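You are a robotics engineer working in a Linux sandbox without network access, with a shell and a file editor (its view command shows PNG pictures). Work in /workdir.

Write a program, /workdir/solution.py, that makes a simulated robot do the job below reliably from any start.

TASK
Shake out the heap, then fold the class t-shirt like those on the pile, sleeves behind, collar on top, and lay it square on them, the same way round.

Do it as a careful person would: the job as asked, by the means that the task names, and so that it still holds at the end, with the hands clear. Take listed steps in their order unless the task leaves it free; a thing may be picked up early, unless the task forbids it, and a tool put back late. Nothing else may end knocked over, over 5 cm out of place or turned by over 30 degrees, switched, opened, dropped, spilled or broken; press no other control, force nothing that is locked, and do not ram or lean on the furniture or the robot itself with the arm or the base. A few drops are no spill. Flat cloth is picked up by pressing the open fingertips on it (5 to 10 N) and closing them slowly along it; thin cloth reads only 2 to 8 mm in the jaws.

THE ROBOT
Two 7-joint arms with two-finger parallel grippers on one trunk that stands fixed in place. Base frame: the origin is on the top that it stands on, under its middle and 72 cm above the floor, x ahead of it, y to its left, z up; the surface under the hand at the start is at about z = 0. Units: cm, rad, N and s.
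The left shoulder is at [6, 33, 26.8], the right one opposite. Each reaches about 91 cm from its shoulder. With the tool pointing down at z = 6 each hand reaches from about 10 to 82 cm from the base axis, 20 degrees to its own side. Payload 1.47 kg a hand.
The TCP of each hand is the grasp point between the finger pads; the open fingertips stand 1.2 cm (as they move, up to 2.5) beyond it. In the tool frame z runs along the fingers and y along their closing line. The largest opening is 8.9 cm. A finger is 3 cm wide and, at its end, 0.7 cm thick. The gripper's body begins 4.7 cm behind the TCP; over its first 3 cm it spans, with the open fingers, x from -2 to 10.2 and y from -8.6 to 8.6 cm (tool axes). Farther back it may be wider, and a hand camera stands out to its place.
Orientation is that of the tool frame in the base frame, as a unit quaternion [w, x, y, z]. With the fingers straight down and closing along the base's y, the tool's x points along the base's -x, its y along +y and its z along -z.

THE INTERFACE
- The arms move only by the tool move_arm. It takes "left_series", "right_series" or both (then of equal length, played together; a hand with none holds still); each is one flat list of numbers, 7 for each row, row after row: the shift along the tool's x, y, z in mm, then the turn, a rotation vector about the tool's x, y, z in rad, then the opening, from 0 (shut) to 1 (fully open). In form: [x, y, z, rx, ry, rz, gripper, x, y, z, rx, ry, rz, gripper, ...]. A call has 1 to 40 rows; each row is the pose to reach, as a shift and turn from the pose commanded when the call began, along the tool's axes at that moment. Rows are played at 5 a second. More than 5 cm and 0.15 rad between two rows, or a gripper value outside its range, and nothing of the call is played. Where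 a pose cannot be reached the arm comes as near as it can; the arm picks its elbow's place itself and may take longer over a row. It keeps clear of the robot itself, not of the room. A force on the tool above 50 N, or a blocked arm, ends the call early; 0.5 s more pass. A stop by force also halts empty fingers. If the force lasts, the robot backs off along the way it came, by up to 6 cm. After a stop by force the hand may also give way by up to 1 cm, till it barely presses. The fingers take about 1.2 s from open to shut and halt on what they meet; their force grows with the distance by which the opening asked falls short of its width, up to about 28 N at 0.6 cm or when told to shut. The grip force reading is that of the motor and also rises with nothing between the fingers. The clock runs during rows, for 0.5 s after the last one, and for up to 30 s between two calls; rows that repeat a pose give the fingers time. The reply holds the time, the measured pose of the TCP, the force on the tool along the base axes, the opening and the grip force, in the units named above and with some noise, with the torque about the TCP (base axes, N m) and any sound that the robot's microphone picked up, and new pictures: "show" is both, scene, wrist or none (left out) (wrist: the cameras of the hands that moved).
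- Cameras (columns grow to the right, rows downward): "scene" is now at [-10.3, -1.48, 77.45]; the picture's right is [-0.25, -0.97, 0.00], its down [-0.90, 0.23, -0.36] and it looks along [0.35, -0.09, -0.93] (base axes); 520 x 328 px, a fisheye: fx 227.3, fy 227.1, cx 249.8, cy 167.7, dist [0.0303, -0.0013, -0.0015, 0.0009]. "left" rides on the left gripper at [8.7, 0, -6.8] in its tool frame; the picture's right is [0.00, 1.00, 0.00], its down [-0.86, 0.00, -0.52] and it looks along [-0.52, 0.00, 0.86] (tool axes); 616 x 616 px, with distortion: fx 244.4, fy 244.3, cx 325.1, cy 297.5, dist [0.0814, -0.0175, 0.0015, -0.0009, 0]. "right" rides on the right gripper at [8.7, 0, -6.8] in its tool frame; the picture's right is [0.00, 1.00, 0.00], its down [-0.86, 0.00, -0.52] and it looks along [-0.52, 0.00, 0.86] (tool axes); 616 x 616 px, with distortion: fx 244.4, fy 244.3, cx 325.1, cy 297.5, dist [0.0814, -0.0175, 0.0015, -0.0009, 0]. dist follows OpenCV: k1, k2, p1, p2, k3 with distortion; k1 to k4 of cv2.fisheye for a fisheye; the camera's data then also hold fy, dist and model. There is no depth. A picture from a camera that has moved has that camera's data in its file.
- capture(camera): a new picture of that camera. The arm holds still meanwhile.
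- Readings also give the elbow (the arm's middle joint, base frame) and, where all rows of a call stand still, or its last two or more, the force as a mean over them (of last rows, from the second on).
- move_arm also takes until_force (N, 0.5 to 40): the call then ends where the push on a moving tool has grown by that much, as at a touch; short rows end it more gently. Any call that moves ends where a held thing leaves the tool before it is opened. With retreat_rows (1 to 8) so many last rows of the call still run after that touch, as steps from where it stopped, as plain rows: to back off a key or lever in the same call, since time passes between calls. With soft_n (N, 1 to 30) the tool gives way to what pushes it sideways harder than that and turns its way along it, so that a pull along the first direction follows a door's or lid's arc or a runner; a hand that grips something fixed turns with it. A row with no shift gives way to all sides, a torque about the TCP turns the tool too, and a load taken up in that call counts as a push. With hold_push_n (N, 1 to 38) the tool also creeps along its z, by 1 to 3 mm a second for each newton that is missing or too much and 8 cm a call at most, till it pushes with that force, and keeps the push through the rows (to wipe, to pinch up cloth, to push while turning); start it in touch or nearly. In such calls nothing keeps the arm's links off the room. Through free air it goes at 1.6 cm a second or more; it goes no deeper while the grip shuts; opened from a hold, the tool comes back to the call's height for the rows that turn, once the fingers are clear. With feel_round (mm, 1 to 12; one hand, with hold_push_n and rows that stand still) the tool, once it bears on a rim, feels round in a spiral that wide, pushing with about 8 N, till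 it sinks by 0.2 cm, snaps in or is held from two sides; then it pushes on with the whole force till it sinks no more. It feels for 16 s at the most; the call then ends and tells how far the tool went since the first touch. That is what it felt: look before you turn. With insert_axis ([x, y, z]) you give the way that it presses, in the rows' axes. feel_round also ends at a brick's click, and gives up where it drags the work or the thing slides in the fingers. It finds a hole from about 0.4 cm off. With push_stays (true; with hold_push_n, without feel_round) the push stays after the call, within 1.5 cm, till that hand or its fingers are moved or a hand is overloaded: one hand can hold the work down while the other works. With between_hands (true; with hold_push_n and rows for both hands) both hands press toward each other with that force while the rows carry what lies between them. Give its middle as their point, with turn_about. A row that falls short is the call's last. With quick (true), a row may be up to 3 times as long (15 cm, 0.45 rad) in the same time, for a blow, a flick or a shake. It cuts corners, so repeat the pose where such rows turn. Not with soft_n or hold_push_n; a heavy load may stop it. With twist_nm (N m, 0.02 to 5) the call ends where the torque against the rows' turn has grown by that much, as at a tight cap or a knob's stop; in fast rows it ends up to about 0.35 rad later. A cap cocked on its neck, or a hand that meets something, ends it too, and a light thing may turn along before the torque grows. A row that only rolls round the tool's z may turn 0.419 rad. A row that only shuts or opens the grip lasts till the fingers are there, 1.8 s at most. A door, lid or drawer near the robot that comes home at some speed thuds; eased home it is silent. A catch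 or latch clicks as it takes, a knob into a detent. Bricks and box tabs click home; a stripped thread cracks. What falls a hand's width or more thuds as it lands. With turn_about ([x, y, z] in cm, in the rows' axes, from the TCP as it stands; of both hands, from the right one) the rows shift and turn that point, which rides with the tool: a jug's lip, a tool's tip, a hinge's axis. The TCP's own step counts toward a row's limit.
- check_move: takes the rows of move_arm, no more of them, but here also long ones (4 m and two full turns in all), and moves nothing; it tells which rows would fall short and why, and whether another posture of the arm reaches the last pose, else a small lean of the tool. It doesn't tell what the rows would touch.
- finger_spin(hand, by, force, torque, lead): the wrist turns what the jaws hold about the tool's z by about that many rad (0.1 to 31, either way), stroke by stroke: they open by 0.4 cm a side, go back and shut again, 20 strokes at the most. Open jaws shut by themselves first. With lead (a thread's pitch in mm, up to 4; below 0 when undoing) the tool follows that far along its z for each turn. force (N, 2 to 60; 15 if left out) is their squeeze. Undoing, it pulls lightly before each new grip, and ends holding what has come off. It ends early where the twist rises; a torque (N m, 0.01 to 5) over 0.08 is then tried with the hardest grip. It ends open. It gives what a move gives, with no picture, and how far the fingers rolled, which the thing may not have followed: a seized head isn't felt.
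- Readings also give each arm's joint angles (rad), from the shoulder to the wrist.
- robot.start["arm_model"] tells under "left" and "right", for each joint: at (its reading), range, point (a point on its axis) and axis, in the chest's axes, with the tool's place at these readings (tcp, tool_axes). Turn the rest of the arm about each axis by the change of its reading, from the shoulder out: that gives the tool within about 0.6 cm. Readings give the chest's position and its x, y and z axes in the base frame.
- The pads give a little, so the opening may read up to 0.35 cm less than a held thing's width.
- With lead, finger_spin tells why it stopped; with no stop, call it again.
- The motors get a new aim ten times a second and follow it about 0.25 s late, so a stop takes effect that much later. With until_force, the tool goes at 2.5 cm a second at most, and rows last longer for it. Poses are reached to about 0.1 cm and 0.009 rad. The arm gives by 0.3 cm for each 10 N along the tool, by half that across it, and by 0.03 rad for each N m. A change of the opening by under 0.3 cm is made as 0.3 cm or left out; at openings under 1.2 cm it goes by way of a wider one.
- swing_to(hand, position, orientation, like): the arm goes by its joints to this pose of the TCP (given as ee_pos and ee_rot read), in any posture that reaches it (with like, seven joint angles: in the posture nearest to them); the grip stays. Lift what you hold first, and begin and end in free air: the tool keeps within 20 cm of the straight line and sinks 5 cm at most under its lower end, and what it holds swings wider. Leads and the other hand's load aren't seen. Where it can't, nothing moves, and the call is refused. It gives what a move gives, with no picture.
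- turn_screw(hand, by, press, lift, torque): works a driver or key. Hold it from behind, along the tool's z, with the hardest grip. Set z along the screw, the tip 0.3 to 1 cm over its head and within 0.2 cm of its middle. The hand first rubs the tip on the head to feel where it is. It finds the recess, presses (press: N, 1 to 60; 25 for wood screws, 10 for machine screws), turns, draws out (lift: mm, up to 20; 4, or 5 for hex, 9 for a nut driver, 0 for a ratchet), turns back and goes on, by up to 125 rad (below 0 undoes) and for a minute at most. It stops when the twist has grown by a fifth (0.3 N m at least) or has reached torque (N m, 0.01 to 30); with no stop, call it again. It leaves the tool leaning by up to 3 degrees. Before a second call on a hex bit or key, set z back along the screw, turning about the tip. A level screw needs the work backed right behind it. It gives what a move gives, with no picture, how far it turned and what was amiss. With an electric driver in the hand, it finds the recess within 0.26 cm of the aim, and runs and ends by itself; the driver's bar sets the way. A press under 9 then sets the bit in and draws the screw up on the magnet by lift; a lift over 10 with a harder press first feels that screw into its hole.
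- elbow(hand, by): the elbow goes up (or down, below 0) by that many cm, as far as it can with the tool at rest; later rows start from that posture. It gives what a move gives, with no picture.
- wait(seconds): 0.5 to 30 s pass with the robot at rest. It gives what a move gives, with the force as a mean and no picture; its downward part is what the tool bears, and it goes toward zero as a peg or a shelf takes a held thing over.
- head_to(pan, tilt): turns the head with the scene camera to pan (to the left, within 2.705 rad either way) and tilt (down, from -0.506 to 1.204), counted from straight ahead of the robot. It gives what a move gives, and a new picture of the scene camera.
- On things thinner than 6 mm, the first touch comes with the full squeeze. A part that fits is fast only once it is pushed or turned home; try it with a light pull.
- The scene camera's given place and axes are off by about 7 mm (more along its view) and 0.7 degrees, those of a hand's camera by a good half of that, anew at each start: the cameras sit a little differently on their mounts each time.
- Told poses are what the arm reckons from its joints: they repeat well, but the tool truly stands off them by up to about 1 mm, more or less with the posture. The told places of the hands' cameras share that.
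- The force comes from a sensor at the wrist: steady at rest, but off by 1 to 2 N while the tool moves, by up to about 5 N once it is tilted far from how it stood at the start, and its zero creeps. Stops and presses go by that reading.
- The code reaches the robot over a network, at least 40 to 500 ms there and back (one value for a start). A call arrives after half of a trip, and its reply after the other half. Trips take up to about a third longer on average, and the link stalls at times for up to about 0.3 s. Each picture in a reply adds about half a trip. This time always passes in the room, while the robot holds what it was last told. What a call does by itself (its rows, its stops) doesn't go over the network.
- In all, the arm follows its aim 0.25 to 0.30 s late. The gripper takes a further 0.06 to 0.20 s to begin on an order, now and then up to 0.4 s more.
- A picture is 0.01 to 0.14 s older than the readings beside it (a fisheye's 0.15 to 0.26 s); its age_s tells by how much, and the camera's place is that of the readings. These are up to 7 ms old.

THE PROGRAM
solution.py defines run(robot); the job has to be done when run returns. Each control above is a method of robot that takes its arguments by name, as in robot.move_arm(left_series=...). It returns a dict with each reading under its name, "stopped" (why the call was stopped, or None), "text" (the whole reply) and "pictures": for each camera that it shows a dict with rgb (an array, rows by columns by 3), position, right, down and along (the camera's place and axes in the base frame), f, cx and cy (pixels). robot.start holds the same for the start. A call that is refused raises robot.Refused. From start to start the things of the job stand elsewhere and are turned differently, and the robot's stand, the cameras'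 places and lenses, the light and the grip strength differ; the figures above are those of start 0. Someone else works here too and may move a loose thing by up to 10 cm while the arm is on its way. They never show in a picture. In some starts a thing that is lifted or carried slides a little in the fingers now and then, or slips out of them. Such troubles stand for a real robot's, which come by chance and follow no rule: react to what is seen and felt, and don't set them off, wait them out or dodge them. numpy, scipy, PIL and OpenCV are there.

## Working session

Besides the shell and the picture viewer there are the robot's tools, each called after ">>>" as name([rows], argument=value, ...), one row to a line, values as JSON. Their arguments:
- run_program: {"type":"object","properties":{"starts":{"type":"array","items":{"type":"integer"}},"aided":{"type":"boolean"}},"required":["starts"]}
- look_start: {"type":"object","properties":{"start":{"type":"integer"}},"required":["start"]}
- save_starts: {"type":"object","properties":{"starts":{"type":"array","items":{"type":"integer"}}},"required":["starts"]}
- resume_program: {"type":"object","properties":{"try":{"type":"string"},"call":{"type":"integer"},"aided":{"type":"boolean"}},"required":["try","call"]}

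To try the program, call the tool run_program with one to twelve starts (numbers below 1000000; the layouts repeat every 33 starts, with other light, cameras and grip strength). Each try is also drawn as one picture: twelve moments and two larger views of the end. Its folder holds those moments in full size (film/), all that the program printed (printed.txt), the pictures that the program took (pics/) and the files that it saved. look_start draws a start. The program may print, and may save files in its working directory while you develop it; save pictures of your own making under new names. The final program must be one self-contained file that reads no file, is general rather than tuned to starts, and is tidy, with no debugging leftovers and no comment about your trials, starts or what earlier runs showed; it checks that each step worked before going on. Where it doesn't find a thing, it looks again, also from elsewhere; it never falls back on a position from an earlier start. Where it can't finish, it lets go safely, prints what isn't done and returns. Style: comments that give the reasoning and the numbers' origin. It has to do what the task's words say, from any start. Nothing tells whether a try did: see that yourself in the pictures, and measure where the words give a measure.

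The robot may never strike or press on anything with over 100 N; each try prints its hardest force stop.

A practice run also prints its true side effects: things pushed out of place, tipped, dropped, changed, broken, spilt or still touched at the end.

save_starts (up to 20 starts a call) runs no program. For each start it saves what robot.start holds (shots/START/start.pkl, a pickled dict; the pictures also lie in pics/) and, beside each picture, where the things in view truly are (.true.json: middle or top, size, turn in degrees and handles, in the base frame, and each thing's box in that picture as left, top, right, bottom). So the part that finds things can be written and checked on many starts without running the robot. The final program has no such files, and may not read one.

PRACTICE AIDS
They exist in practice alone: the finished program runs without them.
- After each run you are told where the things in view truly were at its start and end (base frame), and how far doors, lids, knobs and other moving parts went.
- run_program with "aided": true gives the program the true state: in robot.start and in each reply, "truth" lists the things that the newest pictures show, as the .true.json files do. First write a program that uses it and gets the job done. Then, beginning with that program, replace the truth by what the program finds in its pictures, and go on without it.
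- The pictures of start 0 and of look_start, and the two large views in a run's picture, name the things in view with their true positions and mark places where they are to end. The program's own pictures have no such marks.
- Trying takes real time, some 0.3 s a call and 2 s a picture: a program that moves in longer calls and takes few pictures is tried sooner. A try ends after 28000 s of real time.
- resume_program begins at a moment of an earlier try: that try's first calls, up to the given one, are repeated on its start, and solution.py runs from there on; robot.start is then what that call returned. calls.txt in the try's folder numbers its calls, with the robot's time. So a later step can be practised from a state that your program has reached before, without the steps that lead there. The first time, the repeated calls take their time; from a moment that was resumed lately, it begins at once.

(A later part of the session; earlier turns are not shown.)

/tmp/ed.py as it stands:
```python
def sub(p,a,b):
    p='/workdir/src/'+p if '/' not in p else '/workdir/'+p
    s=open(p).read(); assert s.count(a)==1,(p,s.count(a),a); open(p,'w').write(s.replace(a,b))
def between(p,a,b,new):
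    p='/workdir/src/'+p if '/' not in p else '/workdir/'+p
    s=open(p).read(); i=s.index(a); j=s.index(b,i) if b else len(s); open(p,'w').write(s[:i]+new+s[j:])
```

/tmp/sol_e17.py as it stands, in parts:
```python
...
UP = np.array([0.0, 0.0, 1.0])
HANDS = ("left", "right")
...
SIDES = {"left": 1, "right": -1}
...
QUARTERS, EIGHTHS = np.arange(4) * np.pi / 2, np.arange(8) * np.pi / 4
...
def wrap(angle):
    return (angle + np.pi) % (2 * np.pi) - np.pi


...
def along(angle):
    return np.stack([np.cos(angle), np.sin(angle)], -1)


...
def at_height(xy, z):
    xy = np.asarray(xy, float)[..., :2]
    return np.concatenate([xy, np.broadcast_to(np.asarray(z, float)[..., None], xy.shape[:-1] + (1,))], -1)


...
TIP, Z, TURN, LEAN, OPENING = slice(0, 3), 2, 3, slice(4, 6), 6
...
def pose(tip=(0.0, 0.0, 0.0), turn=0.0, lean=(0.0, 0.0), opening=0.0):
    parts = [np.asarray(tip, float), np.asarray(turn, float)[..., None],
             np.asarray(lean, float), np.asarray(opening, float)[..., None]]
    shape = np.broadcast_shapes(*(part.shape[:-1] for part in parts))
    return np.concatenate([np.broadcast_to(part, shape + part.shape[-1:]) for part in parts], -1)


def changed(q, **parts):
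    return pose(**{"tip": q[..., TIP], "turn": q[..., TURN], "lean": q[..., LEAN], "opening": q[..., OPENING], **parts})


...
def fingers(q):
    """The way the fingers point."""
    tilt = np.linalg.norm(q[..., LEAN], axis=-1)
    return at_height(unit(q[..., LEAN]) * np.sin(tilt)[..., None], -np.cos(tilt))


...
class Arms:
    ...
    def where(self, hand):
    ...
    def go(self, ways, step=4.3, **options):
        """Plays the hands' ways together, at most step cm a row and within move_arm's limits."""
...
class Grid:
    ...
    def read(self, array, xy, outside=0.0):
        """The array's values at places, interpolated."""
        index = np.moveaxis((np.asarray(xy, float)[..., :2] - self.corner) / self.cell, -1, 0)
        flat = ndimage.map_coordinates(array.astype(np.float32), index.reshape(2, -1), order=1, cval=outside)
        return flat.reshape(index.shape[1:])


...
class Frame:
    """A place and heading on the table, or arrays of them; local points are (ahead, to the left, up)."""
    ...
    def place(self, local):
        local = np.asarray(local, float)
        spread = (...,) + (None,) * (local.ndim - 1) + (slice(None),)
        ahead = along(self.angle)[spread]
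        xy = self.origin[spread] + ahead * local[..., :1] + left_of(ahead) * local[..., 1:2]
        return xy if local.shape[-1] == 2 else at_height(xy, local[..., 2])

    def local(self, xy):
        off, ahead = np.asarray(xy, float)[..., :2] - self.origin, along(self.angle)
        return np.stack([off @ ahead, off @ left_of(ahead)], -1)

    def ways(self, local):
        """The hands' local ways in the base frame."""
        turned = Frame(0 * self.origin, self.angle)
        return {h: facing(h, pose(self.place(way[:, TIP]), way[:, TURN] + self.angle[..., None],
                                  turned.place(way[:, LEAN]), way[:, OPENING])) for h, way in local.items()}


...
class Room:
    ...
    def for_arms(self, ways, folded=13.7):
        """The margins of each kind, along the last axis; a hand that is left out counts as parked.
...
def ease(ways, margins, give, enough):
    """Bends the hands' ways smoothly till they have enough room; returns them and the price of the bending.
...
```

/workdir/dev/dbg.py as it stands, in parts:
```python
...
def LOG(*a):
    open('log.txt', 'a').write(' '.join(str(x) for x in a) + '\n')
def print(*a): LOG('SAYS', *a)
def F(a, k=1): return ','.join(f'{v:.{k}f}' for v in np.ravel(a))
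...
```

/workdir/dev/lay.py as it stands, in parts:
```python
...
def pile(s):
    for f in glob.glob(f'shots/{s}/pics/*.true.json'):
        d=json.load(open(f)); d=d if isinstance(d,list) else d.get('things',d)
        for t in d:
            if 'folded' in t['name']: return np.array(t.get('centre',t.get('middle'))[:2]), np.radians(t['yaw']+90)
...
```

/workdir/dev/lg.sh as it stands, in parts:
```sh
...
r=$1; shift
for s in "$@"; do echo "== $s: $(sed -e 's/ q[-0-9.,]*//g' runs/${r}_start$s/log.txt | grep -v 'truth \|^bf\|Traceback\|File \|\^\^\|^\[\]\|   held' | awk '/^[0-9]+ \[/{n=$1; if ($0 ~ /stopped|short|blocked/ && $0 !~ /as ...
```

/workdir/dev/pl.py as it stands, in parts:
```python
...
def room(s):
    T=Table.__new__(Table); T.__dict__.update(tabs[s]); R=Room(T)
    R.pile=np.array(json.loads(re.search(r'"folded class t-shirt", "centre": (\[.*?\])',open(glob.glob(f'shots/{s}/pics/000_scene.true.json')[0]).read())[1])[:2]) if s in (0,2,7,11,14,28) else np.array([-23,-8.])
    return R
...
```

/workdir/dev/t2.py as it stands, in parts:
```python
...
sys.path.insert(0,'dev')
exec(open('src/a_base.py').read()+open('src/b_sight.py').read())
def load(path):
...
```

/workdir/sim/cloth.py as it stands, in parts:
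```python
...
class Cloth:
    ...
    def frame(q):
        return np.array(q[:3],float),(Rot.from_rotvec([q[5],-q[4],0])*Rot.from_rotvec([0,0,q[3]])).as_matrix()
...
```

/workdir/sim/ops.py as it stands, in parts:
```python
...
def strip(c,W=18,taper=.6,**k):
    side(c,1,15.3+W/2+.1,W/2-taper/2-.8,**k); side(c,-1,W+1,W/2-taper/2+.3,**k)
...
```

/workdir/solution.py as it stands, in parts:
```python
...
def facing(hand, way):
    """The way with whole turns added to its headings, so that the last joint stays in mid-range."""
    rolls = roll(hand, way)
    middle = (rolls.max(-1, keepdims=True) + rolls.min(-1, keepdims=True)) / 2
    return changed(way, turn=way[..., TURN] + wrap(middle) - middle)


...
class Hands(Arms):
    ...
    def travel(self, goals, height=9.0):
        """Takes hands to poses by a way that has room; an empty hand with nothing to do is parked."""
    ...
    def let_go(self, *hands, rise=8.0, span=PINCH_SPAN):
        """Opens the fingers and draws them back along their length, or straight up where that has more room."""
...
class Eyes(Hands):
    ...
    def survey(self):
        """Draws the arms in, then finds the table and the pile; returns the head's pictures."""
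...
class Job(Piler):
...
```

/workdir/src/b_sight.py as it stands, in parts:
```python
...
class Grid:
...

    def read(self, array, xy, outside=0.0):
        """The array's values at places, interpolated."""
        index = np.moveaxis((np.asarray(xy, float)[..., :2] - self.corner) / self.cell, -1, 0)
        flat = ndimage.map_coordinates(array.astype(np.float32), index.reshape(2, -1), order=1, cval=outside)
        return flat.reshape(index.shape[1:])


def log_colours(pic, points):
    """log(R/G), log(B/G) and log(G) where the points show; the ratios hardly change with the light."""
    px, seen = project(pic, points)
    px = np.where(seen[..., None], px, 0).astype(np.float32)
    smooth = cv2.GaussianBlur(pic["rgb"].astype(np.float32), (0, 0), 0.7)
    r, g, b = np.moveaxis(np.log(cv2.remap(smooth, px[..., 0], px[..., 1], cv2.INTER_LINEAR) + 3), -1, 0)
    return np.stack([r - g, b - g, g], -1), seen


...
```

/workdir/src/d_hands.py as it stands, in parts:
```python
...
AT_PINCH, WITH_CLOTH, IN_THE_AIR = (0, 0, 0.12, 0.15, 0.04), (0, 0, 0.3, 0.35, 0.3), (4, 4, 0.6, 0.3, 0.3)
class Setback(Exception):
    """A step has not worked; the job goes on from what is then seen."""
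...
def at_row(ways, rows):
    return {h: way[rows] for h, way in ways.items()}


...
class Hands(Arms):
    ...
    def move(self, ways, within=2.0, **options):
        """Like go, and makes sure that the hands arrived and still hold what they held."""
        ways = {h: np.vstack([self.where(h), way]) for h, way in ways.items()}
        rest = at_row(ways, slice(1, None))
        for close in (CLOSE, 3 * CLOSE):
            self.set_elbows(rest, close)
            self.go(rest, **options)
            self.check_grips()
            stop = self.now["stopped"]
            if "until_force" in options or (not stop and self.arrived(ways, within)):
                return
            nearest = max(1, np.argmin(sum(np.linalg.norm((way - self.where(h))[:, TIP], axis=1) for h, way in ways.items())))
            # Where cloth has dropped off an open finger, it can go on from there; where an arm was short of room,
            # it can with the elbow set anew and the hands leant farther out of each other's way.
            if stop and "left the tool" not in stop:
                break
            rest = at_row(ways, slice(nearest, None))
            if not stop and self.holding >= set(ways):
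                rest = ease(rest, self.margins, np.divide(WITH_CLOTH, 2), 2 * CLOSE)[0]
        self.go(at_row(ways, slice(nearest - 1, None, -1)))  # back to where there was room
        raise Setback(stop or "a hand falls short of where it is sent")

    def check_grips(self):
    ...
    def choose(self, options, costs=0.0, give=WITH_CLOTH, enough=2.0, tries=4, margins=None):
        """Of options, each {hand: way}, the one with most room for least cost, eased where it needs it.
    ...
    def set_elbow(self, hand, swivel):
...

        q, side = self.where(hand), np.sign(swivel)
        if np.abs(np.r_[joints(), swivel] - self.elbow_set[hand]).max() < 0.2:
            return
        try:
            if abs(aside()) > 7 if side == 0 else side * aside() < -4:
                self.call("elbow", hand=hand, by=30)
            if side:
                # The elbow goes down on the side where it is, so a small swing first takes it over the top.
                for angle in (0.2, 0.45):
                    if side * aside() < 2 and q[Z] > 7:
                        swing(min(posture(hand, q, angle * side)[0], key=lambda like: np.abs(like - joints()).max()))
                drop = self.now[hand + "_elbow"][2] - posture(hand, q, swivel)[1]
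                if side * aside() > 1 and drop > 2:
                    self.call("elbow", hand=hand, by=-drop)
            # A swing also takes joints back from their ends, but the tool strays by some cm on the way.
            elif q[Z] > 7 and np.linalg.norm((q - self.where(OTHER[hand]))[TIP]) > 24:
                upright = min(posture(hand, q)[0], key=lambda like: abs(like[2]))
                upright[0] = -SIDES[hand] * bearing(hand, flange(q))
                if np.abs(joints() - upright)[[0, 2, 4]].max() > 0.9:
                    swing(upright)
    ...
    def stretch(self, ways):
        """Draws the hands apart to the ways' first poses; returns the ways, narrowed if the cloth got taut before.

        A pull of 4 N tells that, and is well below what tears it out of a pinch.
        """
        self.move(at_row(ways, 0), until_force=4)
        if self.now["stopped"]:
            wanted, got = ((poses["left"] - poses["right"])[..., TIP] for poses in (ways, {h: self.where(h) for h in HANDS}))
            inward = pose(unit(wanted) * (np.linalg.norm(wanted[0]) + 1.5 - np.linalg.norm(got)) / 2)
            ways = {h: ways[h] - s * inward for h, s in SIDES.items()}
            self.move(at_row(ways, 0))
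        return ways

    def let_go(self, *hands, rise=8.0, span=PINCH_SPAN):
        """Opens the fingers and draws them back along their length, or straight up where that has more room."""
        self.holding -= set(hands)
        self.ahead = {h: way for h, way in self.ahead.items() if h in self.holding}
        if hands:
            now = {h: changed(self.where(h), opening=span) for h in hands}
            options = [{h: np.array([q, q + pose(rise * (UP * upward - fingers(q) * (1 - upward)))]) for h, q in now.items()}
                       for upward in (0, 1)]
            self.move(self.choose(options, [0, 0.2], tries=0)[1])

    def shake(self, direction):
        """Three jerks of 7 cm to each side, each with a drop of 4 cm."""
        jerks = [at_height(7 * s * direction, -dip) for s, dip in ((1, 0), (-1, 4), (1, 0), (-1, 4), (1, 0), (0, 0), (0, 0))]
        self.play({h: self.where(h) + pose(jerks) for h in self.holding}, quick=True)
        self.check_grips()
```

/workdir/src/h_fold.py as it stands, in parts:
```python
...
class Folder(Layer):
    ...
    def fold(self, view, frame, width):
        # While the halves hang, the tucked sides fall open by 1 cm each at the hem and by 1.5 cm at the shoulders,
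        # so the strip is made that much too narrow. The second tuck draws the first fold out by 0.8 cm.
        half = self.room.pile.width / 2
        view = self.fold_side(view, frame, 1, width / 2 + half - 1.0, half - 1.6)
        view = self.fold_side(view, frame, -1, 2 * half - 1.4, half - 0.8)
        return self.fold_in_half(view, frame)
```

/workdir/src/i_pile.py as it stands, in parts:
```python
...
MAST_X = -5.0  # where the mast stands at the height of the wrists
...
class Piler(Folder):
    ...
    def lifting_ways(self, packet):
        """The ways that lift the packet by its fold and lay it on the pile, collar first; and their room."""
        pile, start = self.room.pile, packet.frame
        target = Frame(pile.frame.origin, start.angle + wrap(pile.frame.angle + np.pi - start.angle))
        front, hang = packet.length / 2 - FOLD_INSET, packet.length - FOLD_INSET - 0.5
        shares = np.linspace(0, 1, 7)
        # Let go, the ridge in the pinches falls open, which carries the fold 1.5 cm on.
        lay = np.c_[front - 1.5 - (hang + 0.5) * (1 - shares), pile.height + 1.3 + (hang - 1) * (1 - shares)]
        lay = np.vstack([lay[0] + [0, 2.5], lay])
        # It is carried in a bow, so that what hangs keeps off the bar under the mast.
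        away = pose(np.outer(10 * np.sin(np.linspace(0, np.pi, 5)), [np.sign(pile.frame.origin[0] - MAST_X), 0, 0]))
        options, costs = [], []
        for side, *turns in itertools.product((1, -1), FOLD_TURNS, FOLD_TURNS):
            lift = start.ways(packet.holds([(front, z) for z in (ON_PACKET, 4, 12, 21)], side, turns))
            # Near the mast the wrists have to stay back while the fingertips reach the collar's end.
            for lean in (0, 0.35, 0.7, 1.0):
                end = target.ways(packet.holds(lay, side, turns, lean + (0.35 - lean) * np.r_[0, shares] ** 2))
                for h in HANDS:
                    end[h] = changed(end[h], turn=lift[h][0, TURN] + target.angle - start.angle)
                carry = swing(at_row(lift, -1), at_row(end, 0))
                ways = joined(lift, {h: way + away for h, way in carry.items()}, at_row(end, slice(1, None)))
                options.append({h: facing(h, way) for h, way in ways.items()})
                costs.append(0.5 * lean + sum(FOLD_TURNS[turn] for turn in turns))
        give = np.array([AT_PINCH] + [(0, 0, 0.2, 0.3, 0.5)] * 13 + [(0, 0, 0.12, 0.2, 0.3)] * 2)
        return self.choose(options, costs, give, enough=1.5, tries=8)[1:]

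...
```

```bash
cd /workdir; grep -n "lift_onto_pile" -A1 runs/031_start174/log.txt | cut -c1-250 | tail -14; grep -n "50 N\|above" runs/031_start174/log.txt | cut -c1-300 | head -3; echo; grep "lift_onto_pile\|let_go<lift" -B1 runs/031_start197/log.txt | cut -c1-200 | head -16
```

```text
209:199 [2396 t=385.8 c=34] let_go<lift_onto_pile L -24.3,6.1,14.6,-4.9,0.3,-0.2 w5.97 F0 q2.4,-0.1,0.2,2.3,-0.4,1.1,-2.1 R -33.3,-5.0,14.8,3.6,0.3,-0.2 w6.0 F0 q-0.1,-0.5,2.5,1.6,0.2,1.5,-1.3  
210-200 [2399 t=388.2 c=34] follow<travel L -16.6,25.0,42.9,-2.8,0.0,-0.0 w2.99 F0 q2.1,-0.7,0.3,1.9,0.2,1.9,-0.4 R -17.5,-13.3,25.9,3.1,-0.0,0.0 w2.96 F0 q-0.1,0.7,2.7,2.4,-0.3,1.4,-0.4  
--
523:496 [5956 t=1056.8 c=55] pinch<lift_onto_pile L -13.2,20.2,0.3,-4.4,0.0,-0.1 w0.77 F8 q2.2,-0.4,0.6,3.1,0.3,0.4,-2.0 R -14.9,8.6,0.4,4.3,0.0,-0.0 w0.71 F7 q0.0,-0.8,1.9,2.1,1.0,1.0,-2.9  
524:497 [5969 t=1058.2 c=55] pinch<lift_onto_pile L -12.8,20.5,3.8,-4.4,0.1,-0.2 w0.77 F-0 q2.3,-0.7,0.6,3.1,0.3,0.6,-1.9 R -14.8,8.2,3.7,4.2,0.5,-0.1 w0.68 F0 q0.0,-1.1,1.9,1.8,0.6,1.3,-2.5  
525-   held 0.77,0.68
--
527:499 [5987 t=1061.0 c=55] lift_onto_pile<attempt L -13.0,20.4,21.0,-4.4,0.0,-0.1 w0.77 F0 q2.3,-1.0,0.3,2.7,0.1,1.3,-2.0 R -14.9,8.4,21.0,4.3,0.4,-0.1 w0.68 F-1 q0.2,-0.8,1.6,1.7,0.5,1.5,-2.7  
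528-500 [5993 t=1062.2 c=55] set_elbow<set_elbows L -13.1,20.4,21.0,-4.4,0.0,-0.1 w0.77 F-0 q1.9,-1.2,0.6,2.7,0.5,1.5,-2.3 R -14.9,8.4,21.0,4.3,0.4,-0.1 w0.68 F-1 q0.2,-0.8,1.6,1.7,0.5,1.5,-2.7  
529:501 [6022 t=1067.0 c=55] lift_onto_pile<attempt L -5.0,-11.4,31.7,-4.7,1.1,-0.2 w0.71 F-1 q2.0,0.3,0.4,1.7,-1.0,1.9,-2.2 R -12.3,-20.9,31.9,4.1,0.2,0.1 w0.68 F-1 q1.2,-1.3,0.6,2.3,0.5,2.0,-2.4  
530-502 [6028 t=1067.8 c=55] swing<set_elbow L -5.1,-11.4,31.7,-4.7,1.1,-0.2 w0.71 F-0 q2.0,0.3,0.4,1.7,-1.0,1.9,-2.2 R -12.4,-20.9,31.9,4.1,0.2,0.1 w0.68 F-1 q1.2,-1.3,0.7,2.3,0.5,2.0,-2.4  
--
533:505 [6109 t=1079.1 c=55] lift_onto_pile<attempt L -23.2,3.2,7.2,-4.9,0.3,-0.2 w0.68 F3 q1.9,0.1,0.6,2.3,-0.5,0.9,-2.0 R -31.0,-6.2,7.2,4.0,0.3,-0.2 w0.0 F0 q0.4,-1.1,1.7,1.8,0.9,1.7,-2.2  
534-SAYS At 1079 s: the cloth is not in the right hand.
531:503 [6049 t=1069.9 c=55] swing<set_elbow L -12.7,-6.0,43.6,-5.0,1.0,-0.6 w0.65 F0 q1.0,0.0,1.6,1.7,-1.1,1.9,-2.5 R -12.7,-20.2,32.7,4.1,0.2,0.1 w0.0 F0 q1.2,-1.3,0.7,2.2,0.5,1.9,-2.4 stopped (right hand): the force on the tool passed its limit at 50 N (the readings are from after the stop); the 

168 [2331 t=364.8 c=30] follow<travel L -12.7,23.6,0.9,-4.5,-0.0,0.1 w5.96 F0 q2.7,-0.5,-0.2,3.1,0.0,0.5,-2.0 R -15.7,11.2,0.9,4.3,0.0,0.1 w5.83 F0 q0.1,-0.9,1.9,2.2,1.1,0.8,-3.0  
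169 [2450 t=370.7 c=30] pinch<lift_onto_pile L -12.8,23.5,0.5,-4.5,-0.0,0.1 w0.79 F6 q2.7,-0.4,-0.2,3.1,0.0,0.5,-2.0 R -15.6,11.6,0.2,4.3,0.0,0.1 w1.0 F7 q0.1,-0.9,1.9,2.2,1.1,0.8,-3.0  
170 [2471 t=371.8 c=30] pinch<lift_onto_pile L -12.5,23.5,3.8,-4.5,0.1,0.2 w0.79 F0 q2.7,-0.5,-0.2,3.0,0.0,0.8,-2.0 R -15.7,11.2,3.7,4.2,0.2,0.2 w1.0 F-1 q0.2,-1.0,1.8,2.1,0.9,0.9,-2.7  
   held 0.79,1.00
171 [2501 t=373.9 c=30] lift_onto_pile<attempt L -12.6,23.5,21.0,-4.5,0.1,0.1 w0.79 F-1 q2.7,-0.9,-0.1,2.7,-0.0,1.4,-1.8 R -15.7,11.2,21.0,4.3,0.2,0.1 w0.96 F-0 q0.3,-0.8,1.5,1.8,0.6,1.4,-2.7  
172 [2560 t=378.4 c=30] lift_onto_pile<attempt L -7.0,-11.1,30.8,-4.8,1.0,-0.4 w0.76 F-0 q2.4,0.1,0.0,1.9,-1.0,1.7,-2.3 R -14.1,-21.4,30.8,4.1,0.6,-0.3 w0.96 F-0 q1.0,-1.0,1.1,1.9,0.3,2.2,-2.4  
173 [2644 t=383.2 c=30] lift_onto_pile<attempt L -25.9,1.4,7.3,-4.8,0.3,-0.2 w0.76 F-0 q2.4,0.2,0.1,2.2,-0.4,0.9,-2.0 R -32.7,-9.1,7.2,4.1,0.3,-0.2 w0.96 F3 q0.5,-1.2,1.6,1.8,1.0,1.7,-2.2  
174 [2681 t=385.3 c=30] set_elbow<set_elbows L -25.9,1.4,7.2,-4.8,0.3,-0.2 w0.76 F-0 q2.4,0.2,0.1,2.2,-0.4,0.9,-2.0 R -32.7,-9.1,7.3,4.1,0.3,-0.2 w0.96 F2 q-0.4,-0.4,3.0,1.8,0.1,1.2,-1.6  
175 [2717 t=387.2 c=30] let_go<lift_onto_pile L -28.2,3.1,14.8,-4.9,0.3,-0.2 w5.96 F-0 q2.5,0.1,0.1,2.1,-0.4,1.1,-2.1 R -35.2,-7.6,14.6,4.1,0.3,-0.2 w5.96 F0 q-0.2,-0.5,2.7,1.6,0.2,1.5,-1.7  
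--
351 [4826 t=783.0 c=41] follow<travel L -13.1,24.5,0.9,-4.5,-0.0,0.1 w5.83 F0 q2.8,-0.5,-0.1,3.1,0.0,0.5,-1.9 R -15.6,12.3,0.9,4.3,0.0,0.1 w6.08 F0 q0.1,-0.9,1.9,2.1,1.1,0.8,-3.0  
352 [4879 t=789.0 c=41] pinch<lift_onto_pile L -13.1,24.5,0.4,-4.5,-0.0,0.1 w0.84 F6 q2.8,-0.4,-0.1,3.1,0.1,0.5,-1.9 R -15.5,12.7,0.1,4.3,0.0,0.2 w0.76 F7 q0.1,-0.9,2.0,2.1,1.1,0.8,-3.0  
353 [4889 t=790.1 c=41] pinch<lift_onto_pile L -13.1,24.5,3.8,-4.5,0.2,0.2 w0.79 F0 q2.7,-0.4,-0.1,2.9,0.1,0.9,-1.9 R -15.6,12.2,3.6,4.2,0.3,0.3 w0.68 F-1 q0.3,-1.0,1.8,2.1,0.9,0.8,-2.7  
   held 0.79,0.68
354 [4913 t=792.2 c=41] lift_onto_pile<attempt L -13.0,24.6,20.9,-4.5,0.1,0.1 w0.79 F-0 q2.7,-0.8,-0.0,2.7,0.0,1.5,-1.8 R -15.7,12.4,21.0,4.3,0.3,0.1 w0.68 F-0 q0.3,-0.8,1.5,1.9,0.6,1.3,-2.7  
355 [4957 t=796.7 c=41] lift_onto_pile<attempt L -7.1,-11.0,31.0,-4.8,1.0,-0.4 w0.79 F-1 q2.4,0.1,-0.0,1.9,-1.0,1.7,-2.2 R -14.1,-21.5,30.9,4.1,0.6,-0.3 w0.68 F-0 q1.0,-1.0,1.1,1.9,0.3,2.2,-2.3  
```

```bash
cd /workdir; for s in runs/029_* runs/031_*; do python3 - $s <<'P'
import sys,re,numpy as np
L=open(sys.argv[1]+'/log.txt').read().split('\n'); k=None; out=[]; pile=None; first=True
for l in L:
    if l.startswith('pile ') and len(l)>8: pile=l.split()[1:3]
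    if 'room lifting_ways' in l: k=int(l.split()[3]); first=True
    if 'ONPILE' in l and first: off=l.split()[3]; w=l.split()[10]; ext=l.split()[5:7]
    if 'END corners' in l and first:
        p=l.split(); neck=p[6]; first=False
        out.append(f"k{k} side{k//36} lean{k%4} off {off} ext {ext} w {w} neck {neck}")
print(sys.argv[1][5:], pile, ' | '.join(out))
P
done
```

```text
029_start132 ['29.7,-8.8', '-127.5'] k14 side0 lean2 off 0.2,-1.6 ext ['11.2,8.4', '10.1,9.2'] w 6 neck 10.3,0.2
029_start133 ['-26.1,-17.9', '-47.7'] k54 side1 lean2 off -0.2,-0.3 ext ['11.1,9.0', '11.9,9.1'] w 5 neck 10.7,0.3
029_start134 ['30.2,-10.8', '-126.6'] k14 side0 lean2 off -0.5,-1.7 ext ['10.9,9.6', '10.9,10.1'] w 6 neck 10.6,-0.5
029_start137 ['-19.7,-14.2', '-72.5'] k61 side1 lean1 off 0.1,3.2 ext ['10.8,12.1', '10.8,8.5'] w 6 neck 11.2,2.3
029_start139 ['33.3,-6.3', '-145.5'] k12 side0 lean0 off -0.8,0.3 ext ['11.1,9.8', '10.7,9.3'] w 7 neck 11.0,1.2
029_start141 None 
029_start143 ['32.2,-5.3', '-142.1'] k24 side0 lean0 off 0.2,-1.3 ext ['12.4,9.7', '11.1,10.6'] w 6 neck 11.9,-0.6
029_start145 ['-21.5,-9.7', '-32.0'] k42 side1 lean2 off 0.6,0.0 ext ['11.1,8.7', '11.3,9.1'] w 6 neck 10.8,0.7
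029_start150 ['-19.8,-10.7', '-46.5'] k54 side1 lean2 off -0.8,0.4 ext ['10.6,9.9', '12.6,9.9'] w 8 neck 6.8,1.8
029_start154 ['-21.5,-5.4', '-64.7'] k50 side1 lean2 off -0.7,0.8 ext ['10.1,9.4', '10.4,9.2'] w 6 neck 9.6,-0.3
029_start157 ['-24.9,-7.9', '-28.1'] 
029_start162 ['-22.3,-4.0', '-41.8'] k53 side1 lean1 off -1.7,-0.0 ext ['9.4,10.0', '11.4,11.0'] w 8 neck 8.3,0.2
031_start168 ['-19.3,-16.3', '-70.3'] k66 side1 lean2 off -0.0,1.3 ext ['11.1,10.5', '11.3,9.2'] w 18.9,19.8,20.3,19.2,18.0 neck 12.4,0.9
031_start174 ['-20.1,-7.1', '-38.7'] k54 side1 lean2 off -0.7,0.8 ext ['11.3,10.5', '11.7,9.7'] w 18.5,19.4,20.5,19.9,20.1 neck 11.4,0.7 | k49 side1 lean1 off 0.2,1.2 ext ['15.0,12.6', '10.8,8.7'] w 17.6,20.4,21.6,21.2,22.1 neck 12.0,9.1
031_start177 ['-19.6,-10.5', '-14.0'] k50 side1 lean2 off -0.1,1.0 ext ['11.7,9.8', '12.0,8.5'] w 16.7,17.4,18.1,18.7,18.6 neck 11.0,1.0
031_start179 ['30.5,-9.5', '-135.0'] 
031_start181 ['-23.4,-7.3', '-46.6'] k43 side1 lean3 off 0.1,1.0 ext ['11.1,9.5', '11.3,8.5'] w 17.2,17.3,18.2,18.4,18.6 neck 11.6,0.9 | k54 side1 lean2 off 0.5,0.8 ext ['11.4,10.2', '10.8,8.6'] w 17.0,17.4,18.6,19.5,19.2 neck 11.7,1.4
031_start184 ['-27.5,-9.3', '-66.8'] k51 side1 lean3 off -0.5,1.5 ext ['10.5,9.9', '10.8,8.0'] w 15.6,16.1,17.7,18.4,18.8 neck 10.4,0.9
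031_start185 ['-22.1,-9.9', '-45.0'] k54 side1 lean2 off 1.0,1.5 ext ['12.2,9.9', '10.8,8.4'] w 15.4,16.1,17.5,18.7,19.0 neck 11.9,1.2 | k50 side1 lean2 off 0.4,1.6 ext ['11.8,10.0', '10.5,8.3'] w 16.6,16.1,17.9,18.7,18.8 neck 11.7,1.3
031_start189 ['-18.4,-12.5', '-59.0'] k62 side1 lean2 off -0.5,0.7 ext ['11.1,10.4', '11.9,9.8'] w 17.4,19.2,20.8,20.7,19.3 neck 11.3,0.1 | k62 side1 lean2 off -0.5,1.2 ext ['10.8,10.9', '11.4,9.1'] w 17.4,19.1,20.7,20.2,19.0 neck 11.1,1.4
031_start191 ['-25.9,-2.2', '-27.3'] k38 side1 lean2 off 0.1,0.9 ext ['11.1,10.8', '11.5,10.3'] w 16.9,18.3,20.1,22.2,21.3 neck 11.2,1.1
031_start192 ['-22.7,-5.5', '-26.6'] k42 side1 lean2 off 0.3,0.2 ext ['12.0,9.3', '11.3,9.2'] w 17.2,17.6,18.7,19.0,19.2 neck 11.2,0.2
031_start194 ['-20.3,-7.9', '-45.0'] k50 side1 lean2 off 0.6,0.2 ext ['10.9,8.2', '9.9,8.7'] w 15.4,15.4,16.6,16.9,17.4 neck 11.0,-0.0 | k50 side1 lean2 off 0.1,-0.3 ext ['11.1,8.0', '11.1,9.0'] w 15.4,15.9,16.6,17.5,17.4 neck 11.0,-1.9
031_start197 ['-22.3,-8.5', '-33.7'] k50 side1 lean2 off -1.5,1.1 ext ['9.8,9.2', '12.5,9.3'] w 16.6,18.3,18.9,18.5,18.7 neck 9.1,4.0 | k50 side1 lean2 off 0.8,1.1 ext ['11.9,10.2', '10.6,9.3'] w 17.5,18.1,19.6,20.0,20.0 neck 11.8,2.7
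```

```bash
cd /workdir; cat > /tmp/e1.py <<'P'
import sys; sys.path.insert(0,'/tmp')
from ed import *
sub('d_hands.py','''        self.go(at_row(ways, slice(nearest - 1, None, -1)))  # back to where there was room
        raise Setback(stop or "a hand falls short of where it is sent")
''','''        self.back_out(at_row(ways, slice(nearest - 1, None, -1)))
        raise Setback(stop or "a hand falls short of where it is sent")

    def back_out(self, ways):
        """Goes back to where there was room. An empty hand stays off the cloth, and steps aside if that gives it more."""
        empty = [h for h in ways if h not in self.holding]
        for h, way in ways.items():
            lowest = min(self.where(h)[Z], 9) if h in empty else -np.inf
            ways[h] = changed(way, tip=at_height(way, np.maximum(way[:, Z], lowest)), opening=self.asked[h])
        self.go(ways)
        for hand in empty:
            now = {h: self.where(h) for h in HANDS}
            steps = [{hand: now[hand] + pose(at_height([step], 0))} for step in np.r_[[[0, 0]], 6 * along(EIGHTHS)]]
            self.go(self.choose(steps, [0] + [1] * 8, enough=6, tries=0, margins=lambda step: self.room.for_arms({**now, **step}))[1])
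''')
sub('d_hands.py','''            ways = {h: ways[h] - s * inward for h, s in SIDES.items()}
''','''            ways = ease({h: ways[h] - s * inward for h, s in SIDES.items()}, self.margins, WITH_CLOTH, 2.0)[0]
''')
between('d_hands.py','''        """Opens the fingers and draws them back along''','''    def shake''','''        """Opens the fingers and draws them back along their length; where that lacks room, straight up or aslant."""
        self.holding -= set(hands)
        self.ahead = {h: way for h, way in self.ahead.items() if h in self.holding}
        if hands:
            now = {h: changed(self.where(h), opening=span) for h in hands}
            options = [{h: q - pose(np.outer([0, 0.4, 1], rise * fingers(q))) for h, q in now.items()}]
            options += [{h: q + pose(rise * np.array([0 * UP, 0.4 * UP, at_height(aside, 1)])) for h, q in now.items()}
                        for aside in np.r_[[[0, 0]], 0.6 * along(EIGHTHS)]]
            self.move(self.choose(options, [0, 0.2] + [1.2] * 8, enough=1.5, tries=0)[1])

''')
sub('d_hands.py','''                # The elbow goes down on the side where it is, so a small swing first takes it over the top.
                for angle in (0.2, 0.45):
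                    if side * aside() < 2 and q[Z] > 7:
''','''                # The elbow goes down on the side where it is, so a small swing first takes it over the top.
                # For a hand that leans far, posture is too rough to keep that swing small.
                for angle in (0.2, 0.45):
                    if side * aside() < 2 and q[Z] > 7 and np.linalg.norm(q[LEAN]) < 0.6:
''')
sub('i_pile.py','''        target = Frame(pile.frame.origin, start.angle + wrap(pile.frame.angle + np.pi - start.angle))
''','''        angle, mast_side = start.angle + wrap(pile.frame.angle + np.pi - start.angle), np.sign(pile.frame.local([MAST_X, 0])[1])
''')
sub('i_pile.py','''            # Near the mast the wrists have to stay back while the fingertips reach the collar's end.
            for lean in (0, 0.35, 0.7, 1.0):
''','''            # Near the mast the wrists have to stay back while the fingertips reach the collar's end.
            # From leaning hands the packet comes to lie up to 1 cm nearer to the mast than they aim.
            for lean in (0, 0.35, 0.7, 1.0):
                target = Frame(pile.frame.place([0, -1.1 * lean * mast_side]), angle)
''')
sub('i_pile.py','turn=lift[h][0, TURN] + target.angle - start.angle','turn=lift[h][0, TURN] + angle - start.angle')
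sub('h_fold.py','width / 2 + half - 1.0, half - 1.6','width / 2 + half - 0.75, half - 1.6')
sub('h_fold.py','2 * half - 1.4, half - 0.8','2 * half - 0.9, half - 0.8')
P
python3 /tmp/e1.py; cat /tmp/tb.py | head -20; sed -n 1,30p dev/mock.py | cut -c1-200; grep -n "While the halves" -A2 src/h_fold.py
```

```text
import sys,glob,json,pickle,cv2,numpy as np
exec(''.join(open(f).read() for f in sorted(glob.glob('/workdir/src/*.py'))))
def load(f):
    p=json.load(open(f)); p={k:(np.array(v,float) if isinstance(v,list) else v) for k,v in p.items()}; p['rgb']=cv2.imread(f[:-5]+'.png')[...,::-1].copy(); return p
def parkedballs(back=()):
    out=[]
    for h in HANDS:
        a=SIDES[h]*.2; q=pose(at_height(SHOULDER[h][:2]+24*along(a),43),a,opening=3); out.append(arm_balls(h,q)+[0,0,0,1.5])
    return np.concatenate(out+[MAST_BALLS[MAST_BALLS[:,2]<58]])
def sights_of(d):
    fs=[f for f in sorted(glob.glob(d+'/pics/0*_scene.json')) if 'true' not in f][1:4]
    P=[load(f) for f in fs]
    if len(P)<3 or max(int(f.split('/')[-1][:3]) for f in fs)>9: return None
    return [(P[k],parkedballs()) for k in (1,0,2)]
if __name__=='__main__':
  for d in sys.argv[1:]:
    s=sights_of(d); t=Table(s); print(d,np.degrees(heading(t.normals[0])).round(),t.limits,t.walls)
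    view=View(s,(0,0),height=3.0,half=84.,cell=.5)
    for p in view.pieces(): pts=view.grid.xy[p]; print(pts.mean(0),len(pts)/4,t.inside(pts.mean(0)))
import sys,pickle,os,json,re,glob,time
# mock.py layout [pile x,y,deg] [k=v ...]: the geometry of a run, with cloth that does what it should
S=int(sys.argv[1]); tag=sys.argv[1]; os.makedirs(f'/tmp/mock{tag}',exist_ok=True)
code=open('/workdir/solution.py').read(); os.chdir(f'/tmp/mock{tag}'); os.system('rm -f *')
exec(code)
VAR=dict(a.split('=') for a in sys.argv[2:] if '=' in a)
tabs=pickle.load(open('/workdir/dev/tabs.pkl','rb'))
for f in glob.glob('/workdir/runs/0*/state.pkl'):
    n=int(f.split('start')[1].split('/')[0])%33
    if n not in tabs: tabs[n]=pickle.load(open(f,'rb'))['table']
for n in (8,9): tabs.setdefault(n,tabs[13])
PILES={1:(-26.7,-18,-47),3:(-20,-16.3,-70),4:(-18.4,-13.7,-25),5:(-19.7,-14.2,-74),6:(-24.7,-9.8,-30),8:(-22.3,-9.5,-12),9:(-20.2,-7.3,-39),10:(-23.4,-3.1,-66),12:(-19.3,-10.6,-15),13:(-21.6,-9.3,-33)
for f in glob.glob(f'/workdir/shots/{S}/pics/*.true.json'):
    for t in json.load(open(f))['things']:
        if 'folded' in t['name']: PILES[S]=(*t.get('centre',t.get('middle'))[:2],t['yaw']+90)
for f in glob.glob('/workdir/runs/01[89]*/state.pkl'):
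    o,a=pickle.load(open(f,'rb'))['pile'][:2]; PILES[int(f.split('start')[1].split('/')[0])]=(*o,np.degrees(a))
famA=S in (0,2,7,11,14,28)
P=PILES.get(S,(-23,-8,-45)); P=[eval(a) for a in sys.argv[2:] if ',' in a][0] if any(',' in a for a in sys.argv[2:]) else P
PF=Frame(P[:2],np.radians(P[2]))
CL=[np.array([43,-38.] if famA else [20,2.])+along(np.arange(12)*np.pi/6)*[9,11]]
def inside(poly,xy):
    g=Grid((0,0),100,.25); im=np.zeros(g.xy.shape[:2],'u1'); cv2.fillPoly(im,[np.round((poly-g.corner)/.25)[:,::-1].astype('i4')],1); i=np.clip(((xy-g.corner)/.25).astype(int),0,799); return im[i[...,
class Rob:
    class Refused(Exception): pass
    def __init__(s):
        s.start=pickle.load(open(f'/workdir/shots/{S}/start.pkl','rb')); s.now=dict(s.start); s.a=Arms(s); s.turn={h:s.a.where(h)[TURN] for h in HANDS}; s.t0=time.process_time(); s.T=0
    def reply(s,dt): s.T+=dt; s.now=dict(s.now,t=s.T+time.process_time()-s.t0,stopped=None,text=''); return s.now
    def move_arm(s,show=None,quick=False,**k):
        s.a.now=s.now; s.now=dict(s.now)
75:        # While the halves hang, the tucked sides fall open by 1 cm each at the hem and by 1.5 cm at the shoulders,
76-        # so the strip is made that much too narrow. The second tuck draws the first fold out by 0.8 cm.
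77-        half = self.room.pile.width / 2
```

```bash
cd /workdir; cat src/*.py dev/dbg.py > /tmp/m.py; cat /tmp/dbgm.py | head -20; cat > dev/e20.py <<'P'

@guarded
def run(robot):
    LIMIT[0] = 400
    j = Job(robot); j.survey()
    def there():
        j.travel({'left': facing('left', pose([[-45, 30, 25]], -3.2))[0], 'right': facing('right', pose([[-45, 4, 25]], 3.0))[0]})
        j.move({h: changed(j.where(h), tip=t)[None] for h, t in (('left', [-19, 29.3, 2.5]), ('right', [-21.6, 2.6, 2.5]))})
    for k in range(2):
        try:
            there(); LOG('margins', F(j.room.for_arms({h: j.where(h) for h in HANDS})))
            if k == 0: j.let_go(*HANDS)
            else: j.move({h: (j.where(h) + pose(8 * UP))[None] for h in HANDS})
        except Setback as e: LOG('SETBACK', e)
        for _ in range(3):
            try: j.travel({}); LOG('PARKED'); break
            except Setback as e: LOG('SETBACK', e)
P
cat src/*.py dev/dbg.py dev/e20.py > solution.py; python3 -m py_compile solution.py
```

```text
KINDS='wall below mastH mastA self span j1 roll lean'.split()
def _why(self, r, *a):
    if r[2] < VARW and who(1) != 'let_go':
        m = self.margins(r[1]); names=[h[0]+k for h in ([x for x in self.holding if x not in r[1]]+list(r[1])) for k in KINDS]+['arms']*2
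        LOG('   why', who(1), [(i, names[np.argmin(x)], round(float(x.min()),1)) for i,x in enumerate(m) if x.min()<0.3], {h:F(w[0,:6]) for h,w in r[1].items()})
VARW=0
after(Hands,'choose',_why)
def _whyway(self, r, starts, goals, h):
    if r[1] > 2.5:
        ways={**{k:q for k,q in starts.items() if k not in goals},**r[0]}
        m=self.room.for_arms(ways); names=[k[0]+n for k in ways for n in KINDS]+['arms']*2
        LOG('   whyway', [(i, names[np.argmin(x)], round(float(x.min()),1)) for i,x in enumerate(m) if x.min()<0], {k:(F(starts[k][:6]),F(goals[k][:6])) for k in goals})
after(Hands,'find_way',_whyway)
def _st(self, r, packet):
    gate, st = r; front = packet.length / 2 - FOLD_INSET; t=self.room.table
    LOG('   stwhy', 'slide', F(self.room.for_sliding(st.place(packet.cloth)).min()), 'firm', F(t.inside(st.place([(front, b) for b in (-7, 7)]))), 'pile', F(self.room.pile.outside(st.place(packet.cloth)).min()))
    for turns in ((2.7,2.7),(np.pi,2.3)):
        ways=st.ways(packet.holds([(front, ON_PACKET)], -1, turns)); m=self.room.for_arms(ways)[0]; names=[k[0]+n for k in ways for n in KINDS]+['arms']*2
        LOG('   ', [(n,round(float(x),1)) for n,x in zip(names,m) if x<2])
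after(Piler,'find_station',_st)
```

>>> run_program(starts=[179], aided=true)

```text
start 179: the program ran to its end; ended at 84 s after 44 calls; force stops 0; side effects: none; picture: runs/032_start179/film.png
truly, at the start (base frame, cm): teal class t-shirt middle [41.9, -47.0, 3.2], its own corners (two of the hem, then the upper outer ends) [[48.0, -42.0, 0.1], [42.6, -46.9, 0.1], [32.1, -41.9, 0.1], [50.9, -50.0, 0.1]], the middle of its top edge [33.8, -50.1, 0.5], 21% lying open; folded class t-shirt middle [30.4, -9.6, 5.2], turned 134.0 degrees; folded class t-shirt middle [30.2, -9.7, 3.1], turned 135.0 degrees; folded class t-shirt middle [29.7, -9.6, 1.0], turned 133.0 degrees
truly, at the end (base frame, cm): teal class t-shirt middle [41.9, -47.0, 3.2], its own corners (two of the hem, then the upper outer ends) [[48.0, -42.0, 0.1], [42.6, -46.9, 0.1], [32.1, -41.9, 0.1], [50.9, -50.0, 0.1]], the middle of its top edge [33.8, -50.1, 0.5], 21% lying open
```

```bash
cd /workdir; tail -32 runs/032_start179/log.txt | sed -e 's/ q[-0-9.,]*//g; s/ w[0-9.]* F-\?[0-9]*//g; s/out of reach, approached as far as the arm can//' | cut -c1-210
```

```text
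19 [31 t=40.7 c=3] set_elbow<set_elbows L -7.1,20.5,32.0,-2.5,-0.0,-0.0 R -3.7,-17.8,29.0,2.4,0.0,0.0  
20 [34 t=44.5 c=3] follow<travel L -45.0,30.1,24.9,-3.2,-0.0,0.0 R -45.0,4.0,25.0,3.0,0.0,-0.0  
21 [35 t=45.9 c=3] swing<set_elbow L -45.0,30.1,24.9,-3.2,-0.0,0.0 R -45.0,3.9,25.0,3.0,0.0,-0.0  
22 [36 t=47.4 c=3] swing<set_elbow L -45.0,30.1,24.9,-3.2,-0.0,0.0 R -44.9,3.9,24.9,3.0,0.0,-0.0  
23 [37 t=48.7 c=3] set_elbow<set_elbows L -45.0,30.1,24.9,-3.2,-0.0,0.0 R -44.9,3.9,24.9,3.0,0.0,-0.0  
24 [39 t=51.3 c=3] there<run L -18.8,29.4,2.6,-3.2,-0.0,0.0 R -21.7,2.7,2.5,3.0,-0.0,0.0  
margins 40.7,9.3,19.7,19.4,13.7,4.0,15.2,52.7,23.9,20.1,9.1,6.8,1.5,33.2,23.9,38.1,41.5,23.9,9.4,9.4
25 [40 t=52.6 c=3] set_elbow<set_elbows L -18.9,29.4,2.7,-3.2,-0.0,0.0 R -21.7,2.7,2.5,3.0,-0.0,0.0  
26 [41 t=54.1 c=3] let_go<run L -18.8,29.4,8.2,-3.2,-0.0,0.0 R -21.6,2.7,6.9,3.0,-0.0,0.0  right hand : row 3 (row 3: the arm would meet the robot's body; short by 1.2 cm and 0.0 rad)
27 [42 t=55.9 c=3] let_go<run L -18.8,29.4,10.7,-3.2,-0.0,0.0 R -21.6,2.7,8.0,3.0,-0.0,0.0  right hand : row 3 (row 3: the arm would meet the robot's body; short by 2.4 cm and 0.0 rad)
28 [43 t=57.3 c=3] back_out<let_go L -18.8,29.4,9.0,-3.2,-0.0,0.0 R -21.6,2.7,8.0,3.0,0.0,0.0  
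29 [44 t=58.3 c=3] back_out<let_go L -18.8,29.4,9.0,-3.2,-0.0,0.0 R -21.6,2.7,8.0,3.0,0.0,0.0  
30 [45 t=59.6 c=3] back_out<let_go L -18.8,29.4,9.0,-3.2,-0.0,0.0 R -25.8,-1.6,8.0,3.0,0.0,0.0  
SETBACK a hand falls short of where it is sent
31 [46 t=62.7 c=3] follow<travel L -16.6,24.9,43.0,-2.8,-0.0,-0.0 R -16.4,-25.0,42.9,2.8,-0.0,0.0  
PARKED
32 [49 t=65.9 c=3] follow<travel L -45.0,30.1,25.0,-3.2,-0.0,0.0 R -45.0,4.0,24.9,3.0,0.0,-0.0  
33 [50 t=67.2 c=3] swing<set_elbow L -45.0,30.1,24.9,-3.2,-0.0,0.0 R -45.0,4.0,24.9,3.0,0.0,-0.0  
34 [51 t=68.6 c=3] swing<set_elbow L -45.0,30.1,24.9,-3.2,-0.0,0.0 R -44.9,4.0,24.9,3.0,0.0,-0.0  
35 [52 t=70.0 c=3] set_elbow<set_elbows L -45.0,30.1,24.9,-3.2,-0.0,0.0 R -45.0,3.9,24.9,3.0,0.0,-0.0  
36 [53 t=72.4 c=3] there<run L -18.9,29.2,2.6,-3.2,-0.0,0.0 R -21.6,2.7,2.5,3.0,0.0,-0.0  
margins 40.5,9.2,19.6,19.3,13.8,4.1,15.3,52.7,23.9,20.1,9.1,6.9,1.5,33.2,24.0,38.1,41.5,23.9,9.1,9.1
37 [54 t=73.7 c=3] set_elbow<set_elbows L -18.9,29.2,2.6,-3.2,-0.0,0.0 R -21.6,2.7,2.5,3.0,0.0,-0.0  
38 [55 t=74.8 c=3] run<run L -18.9,29.3,10.6,-3.2,-0.0,0.0 R -21.6,2.7,6.6,3.0,0.0,-0.0  right hand : row 2 (row 2: the arm would meet the robot's body; short by 3.9 cm and 0.0 rad)
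39 [56 t=76.1 c=3] set_elbow<set_elbows L -18.9,29.3,10.6,-3.2,0.0,0.0 R -21.6,2.7,6.6,3.0,0.0,-0.0  
40 [57 t=77.0 c=3] run<run L -18.9,29.2,10.6,-3.2,-0.0,0.0 R -21.6,2.7,6.6,3.0,0.0,-0.0  right hand : row 1 (row 1: the arm would meet the robot's body; short by 3.9 cm and 0.0 rad)
41 [58 t=78.1 c=3] back_out<run L -18.9,29.2,9.0,-3.2,-0.0,0.0 R -21.7,2.6,6.6,3.0,0.0,-0.0  
42 [58 t=79.1 c=3] back_out<run L -18.9,29.2,9.0,-3.2,-0.0,0.0 R -21.7,2.6,6.6,3.0,0.0,-0.0  
43 [59 t=80.3 c=3] back_out<run L -18.9,29.2,9.0,-3.2,-0.0,0.0 R -25.9,-1.6,6.6,3.0,0.0,0.0  
SETBACK a hand falls short of where it is sent
44 [61 t=83.5 c=3] follow<travel L -16.6,25.0,43.0,-2.8,0.0,0.0 R -16.5,-24.8,43.1,2.8,-0.0,-0.0  
PARKED
```

```bash
cd /workdir; cp -r src old/src033; cat src/*.py > solution.py; python3 -m py_compile solution.py; wc solution.py; python3 - <<'P'
import re,ast,collections
s=open('/workdir/solution.py').read()
t=ast.parse(s)
names=collections.Counter(re.findall(r'[A-Za-z_][A-Za-z_0-9]*',s))
defs=[n.name for n in ast.walk(t) if isinstance(n,(ast.FunctionDef,ast.ClassDef))]+[x.id for n in t.body if isinstance(n,ast.Assign) for x in ast.walk(n) if isinstance(x,ast.Name) and isinstance(x.ctx,ast.Store)]
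print([d for d in defs if names[d]<2 and not d.startswith('__')])
print([ (i+1,len(l)) for i,l in enumerate(s.split('\n')) if len(l)>130])
print([l.strip() for l in s.split('\n') if re.search(r'\b(trial|tries|run|runs|earlier|debug|open\()',l) and ('#' in l or '"""' in l or 'open(' in l)])
P
head -5 solution.py
```

```text
  1988  13931 110088 solution.py
['read']
[(376, 134), (740, 134), (830, 141), (966, 131), (1322, 134), (1378, 134), (1734, 134), (1770, 134)]
["# The print's lettering may run out at a fold; closing gaps of 1.5 cm keeps it inside.", "# A pose's room depends on that pose alone, so one trial for each kind of move serves all poses.", '# Where the cloth runs out of the picture, another one is taken.']
import itertools

import cv2
import numpy as np
from scipy import ndimage, optimize
```

```bash
cd /workdir; cat > /tmp/e2.py <<'P'
import sys; sys.path.insert(0,'/tmp')
from ed import *
sub('a_base.py','import itertools\n','''"""Shakes out a heaped t-shirt, folds it like those on the pile and lays it on them.

1. The head finds the table, the pile and the heap; a hand's camera and a touch measure the pile.
2. The shirt is hung by its corners, shaken and spread till it lies flat with its print up.
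3. Both sides are tucked under with their sleeves, then the lower half, so the collar stays on top.
4. The packet is pushed past the robot's mast, lifted by its fold and laid on the pile.

A picture checks each step; after a setback the job goes on from what is then seen. Units: cm, rad, N and s.
"""
import itertools
''')
between('b_sight.py' if 'def read' in open('/workdir/src/b_sight.py').read() else 'a_base.py','\n    def read(self','\n\ndef log_colours','')
P
python3 /tmp/e2.py; cat src/*.py > solution.py; awk 'length>130{print FILENAME":"FNR": "$0}' src/*.py; grep -n "class Grid" -A12 solution.py
```

```text
src/c_room.py:55:         sets.append([heading(sign * third), sign * np.arccos(third[2]), np.arctan2(np.cross(third, second) @ fourth, second @ fourth),
src/d_hands.py:80:             self.go(self.choose(steps, [0] + [1] * 8, enough=6, tries=0, margins=lambda step: self.room.for_arms({**now, **step}))[1])
src/d_hands.py:170:         for level, (hands, *tuck) in [(z, ((), None)) for z in (0, 21, 32, 42)] + [(z, t) for z in (29, 41) for t in sorted(tucks, key=str)]:
src/d_hands.py:306:             poses = {h: poses[h] + (0 if inward is None else pose(at_height(1.5 * unit(inward - poses[h][:2]), 0))) for h in empty}
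src/f_open.py:164:         return self.choose(options, [0.3 * sum(abs(ways[h][-1, TURN] - now[h][TURN] - swung) for h in HANDS) for ways in options])[1:]
src/f_open.py:220:             misfit = np.mean(np.abs(heights - SHOULDER_LINE) + 0.35 * np.abs(heights - heights[::-1])) + 0.15 * abs(span - SPAN - 3.5)
src/i_pile.py:98:                         + 0.5 * np.abs(wrap(frames.angle - gate.angle)) + 0.04 * np.linalg.norm(frames.origin - gate.origin, axis=-1))
src/i_pile.py:134:         keys = pose([at_height(frame.origin, ON_PACKET) for frame in frames], np.unwrap([frame.angle for frame in frames]), opening=7)
210:class Grid:
211-    """Square cells on the table's plane; arrays over it are indexed [x, y]."""
212-
213-    def __init__(self, middle, half, cell):
214-        self.cell, self.corner = cell, np.asarray(middle, float)[:2] - half
215-        steps = np.arange(0, 2 * half, cell)
216-        self.xy = self.corner + np.stack(np.meshgrid(steps, steps, indexing="ij"), -1)
217-
218-
219-def log_colours(pic, points):
220-    """log(R/G), log(B/G) and log(G) where the points show; the ratios hardly change with the light."""
221-    px, seen = project(pic, points)
222-    px = np.where(seen[..., None], px, 0).astype(np.float32)
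```

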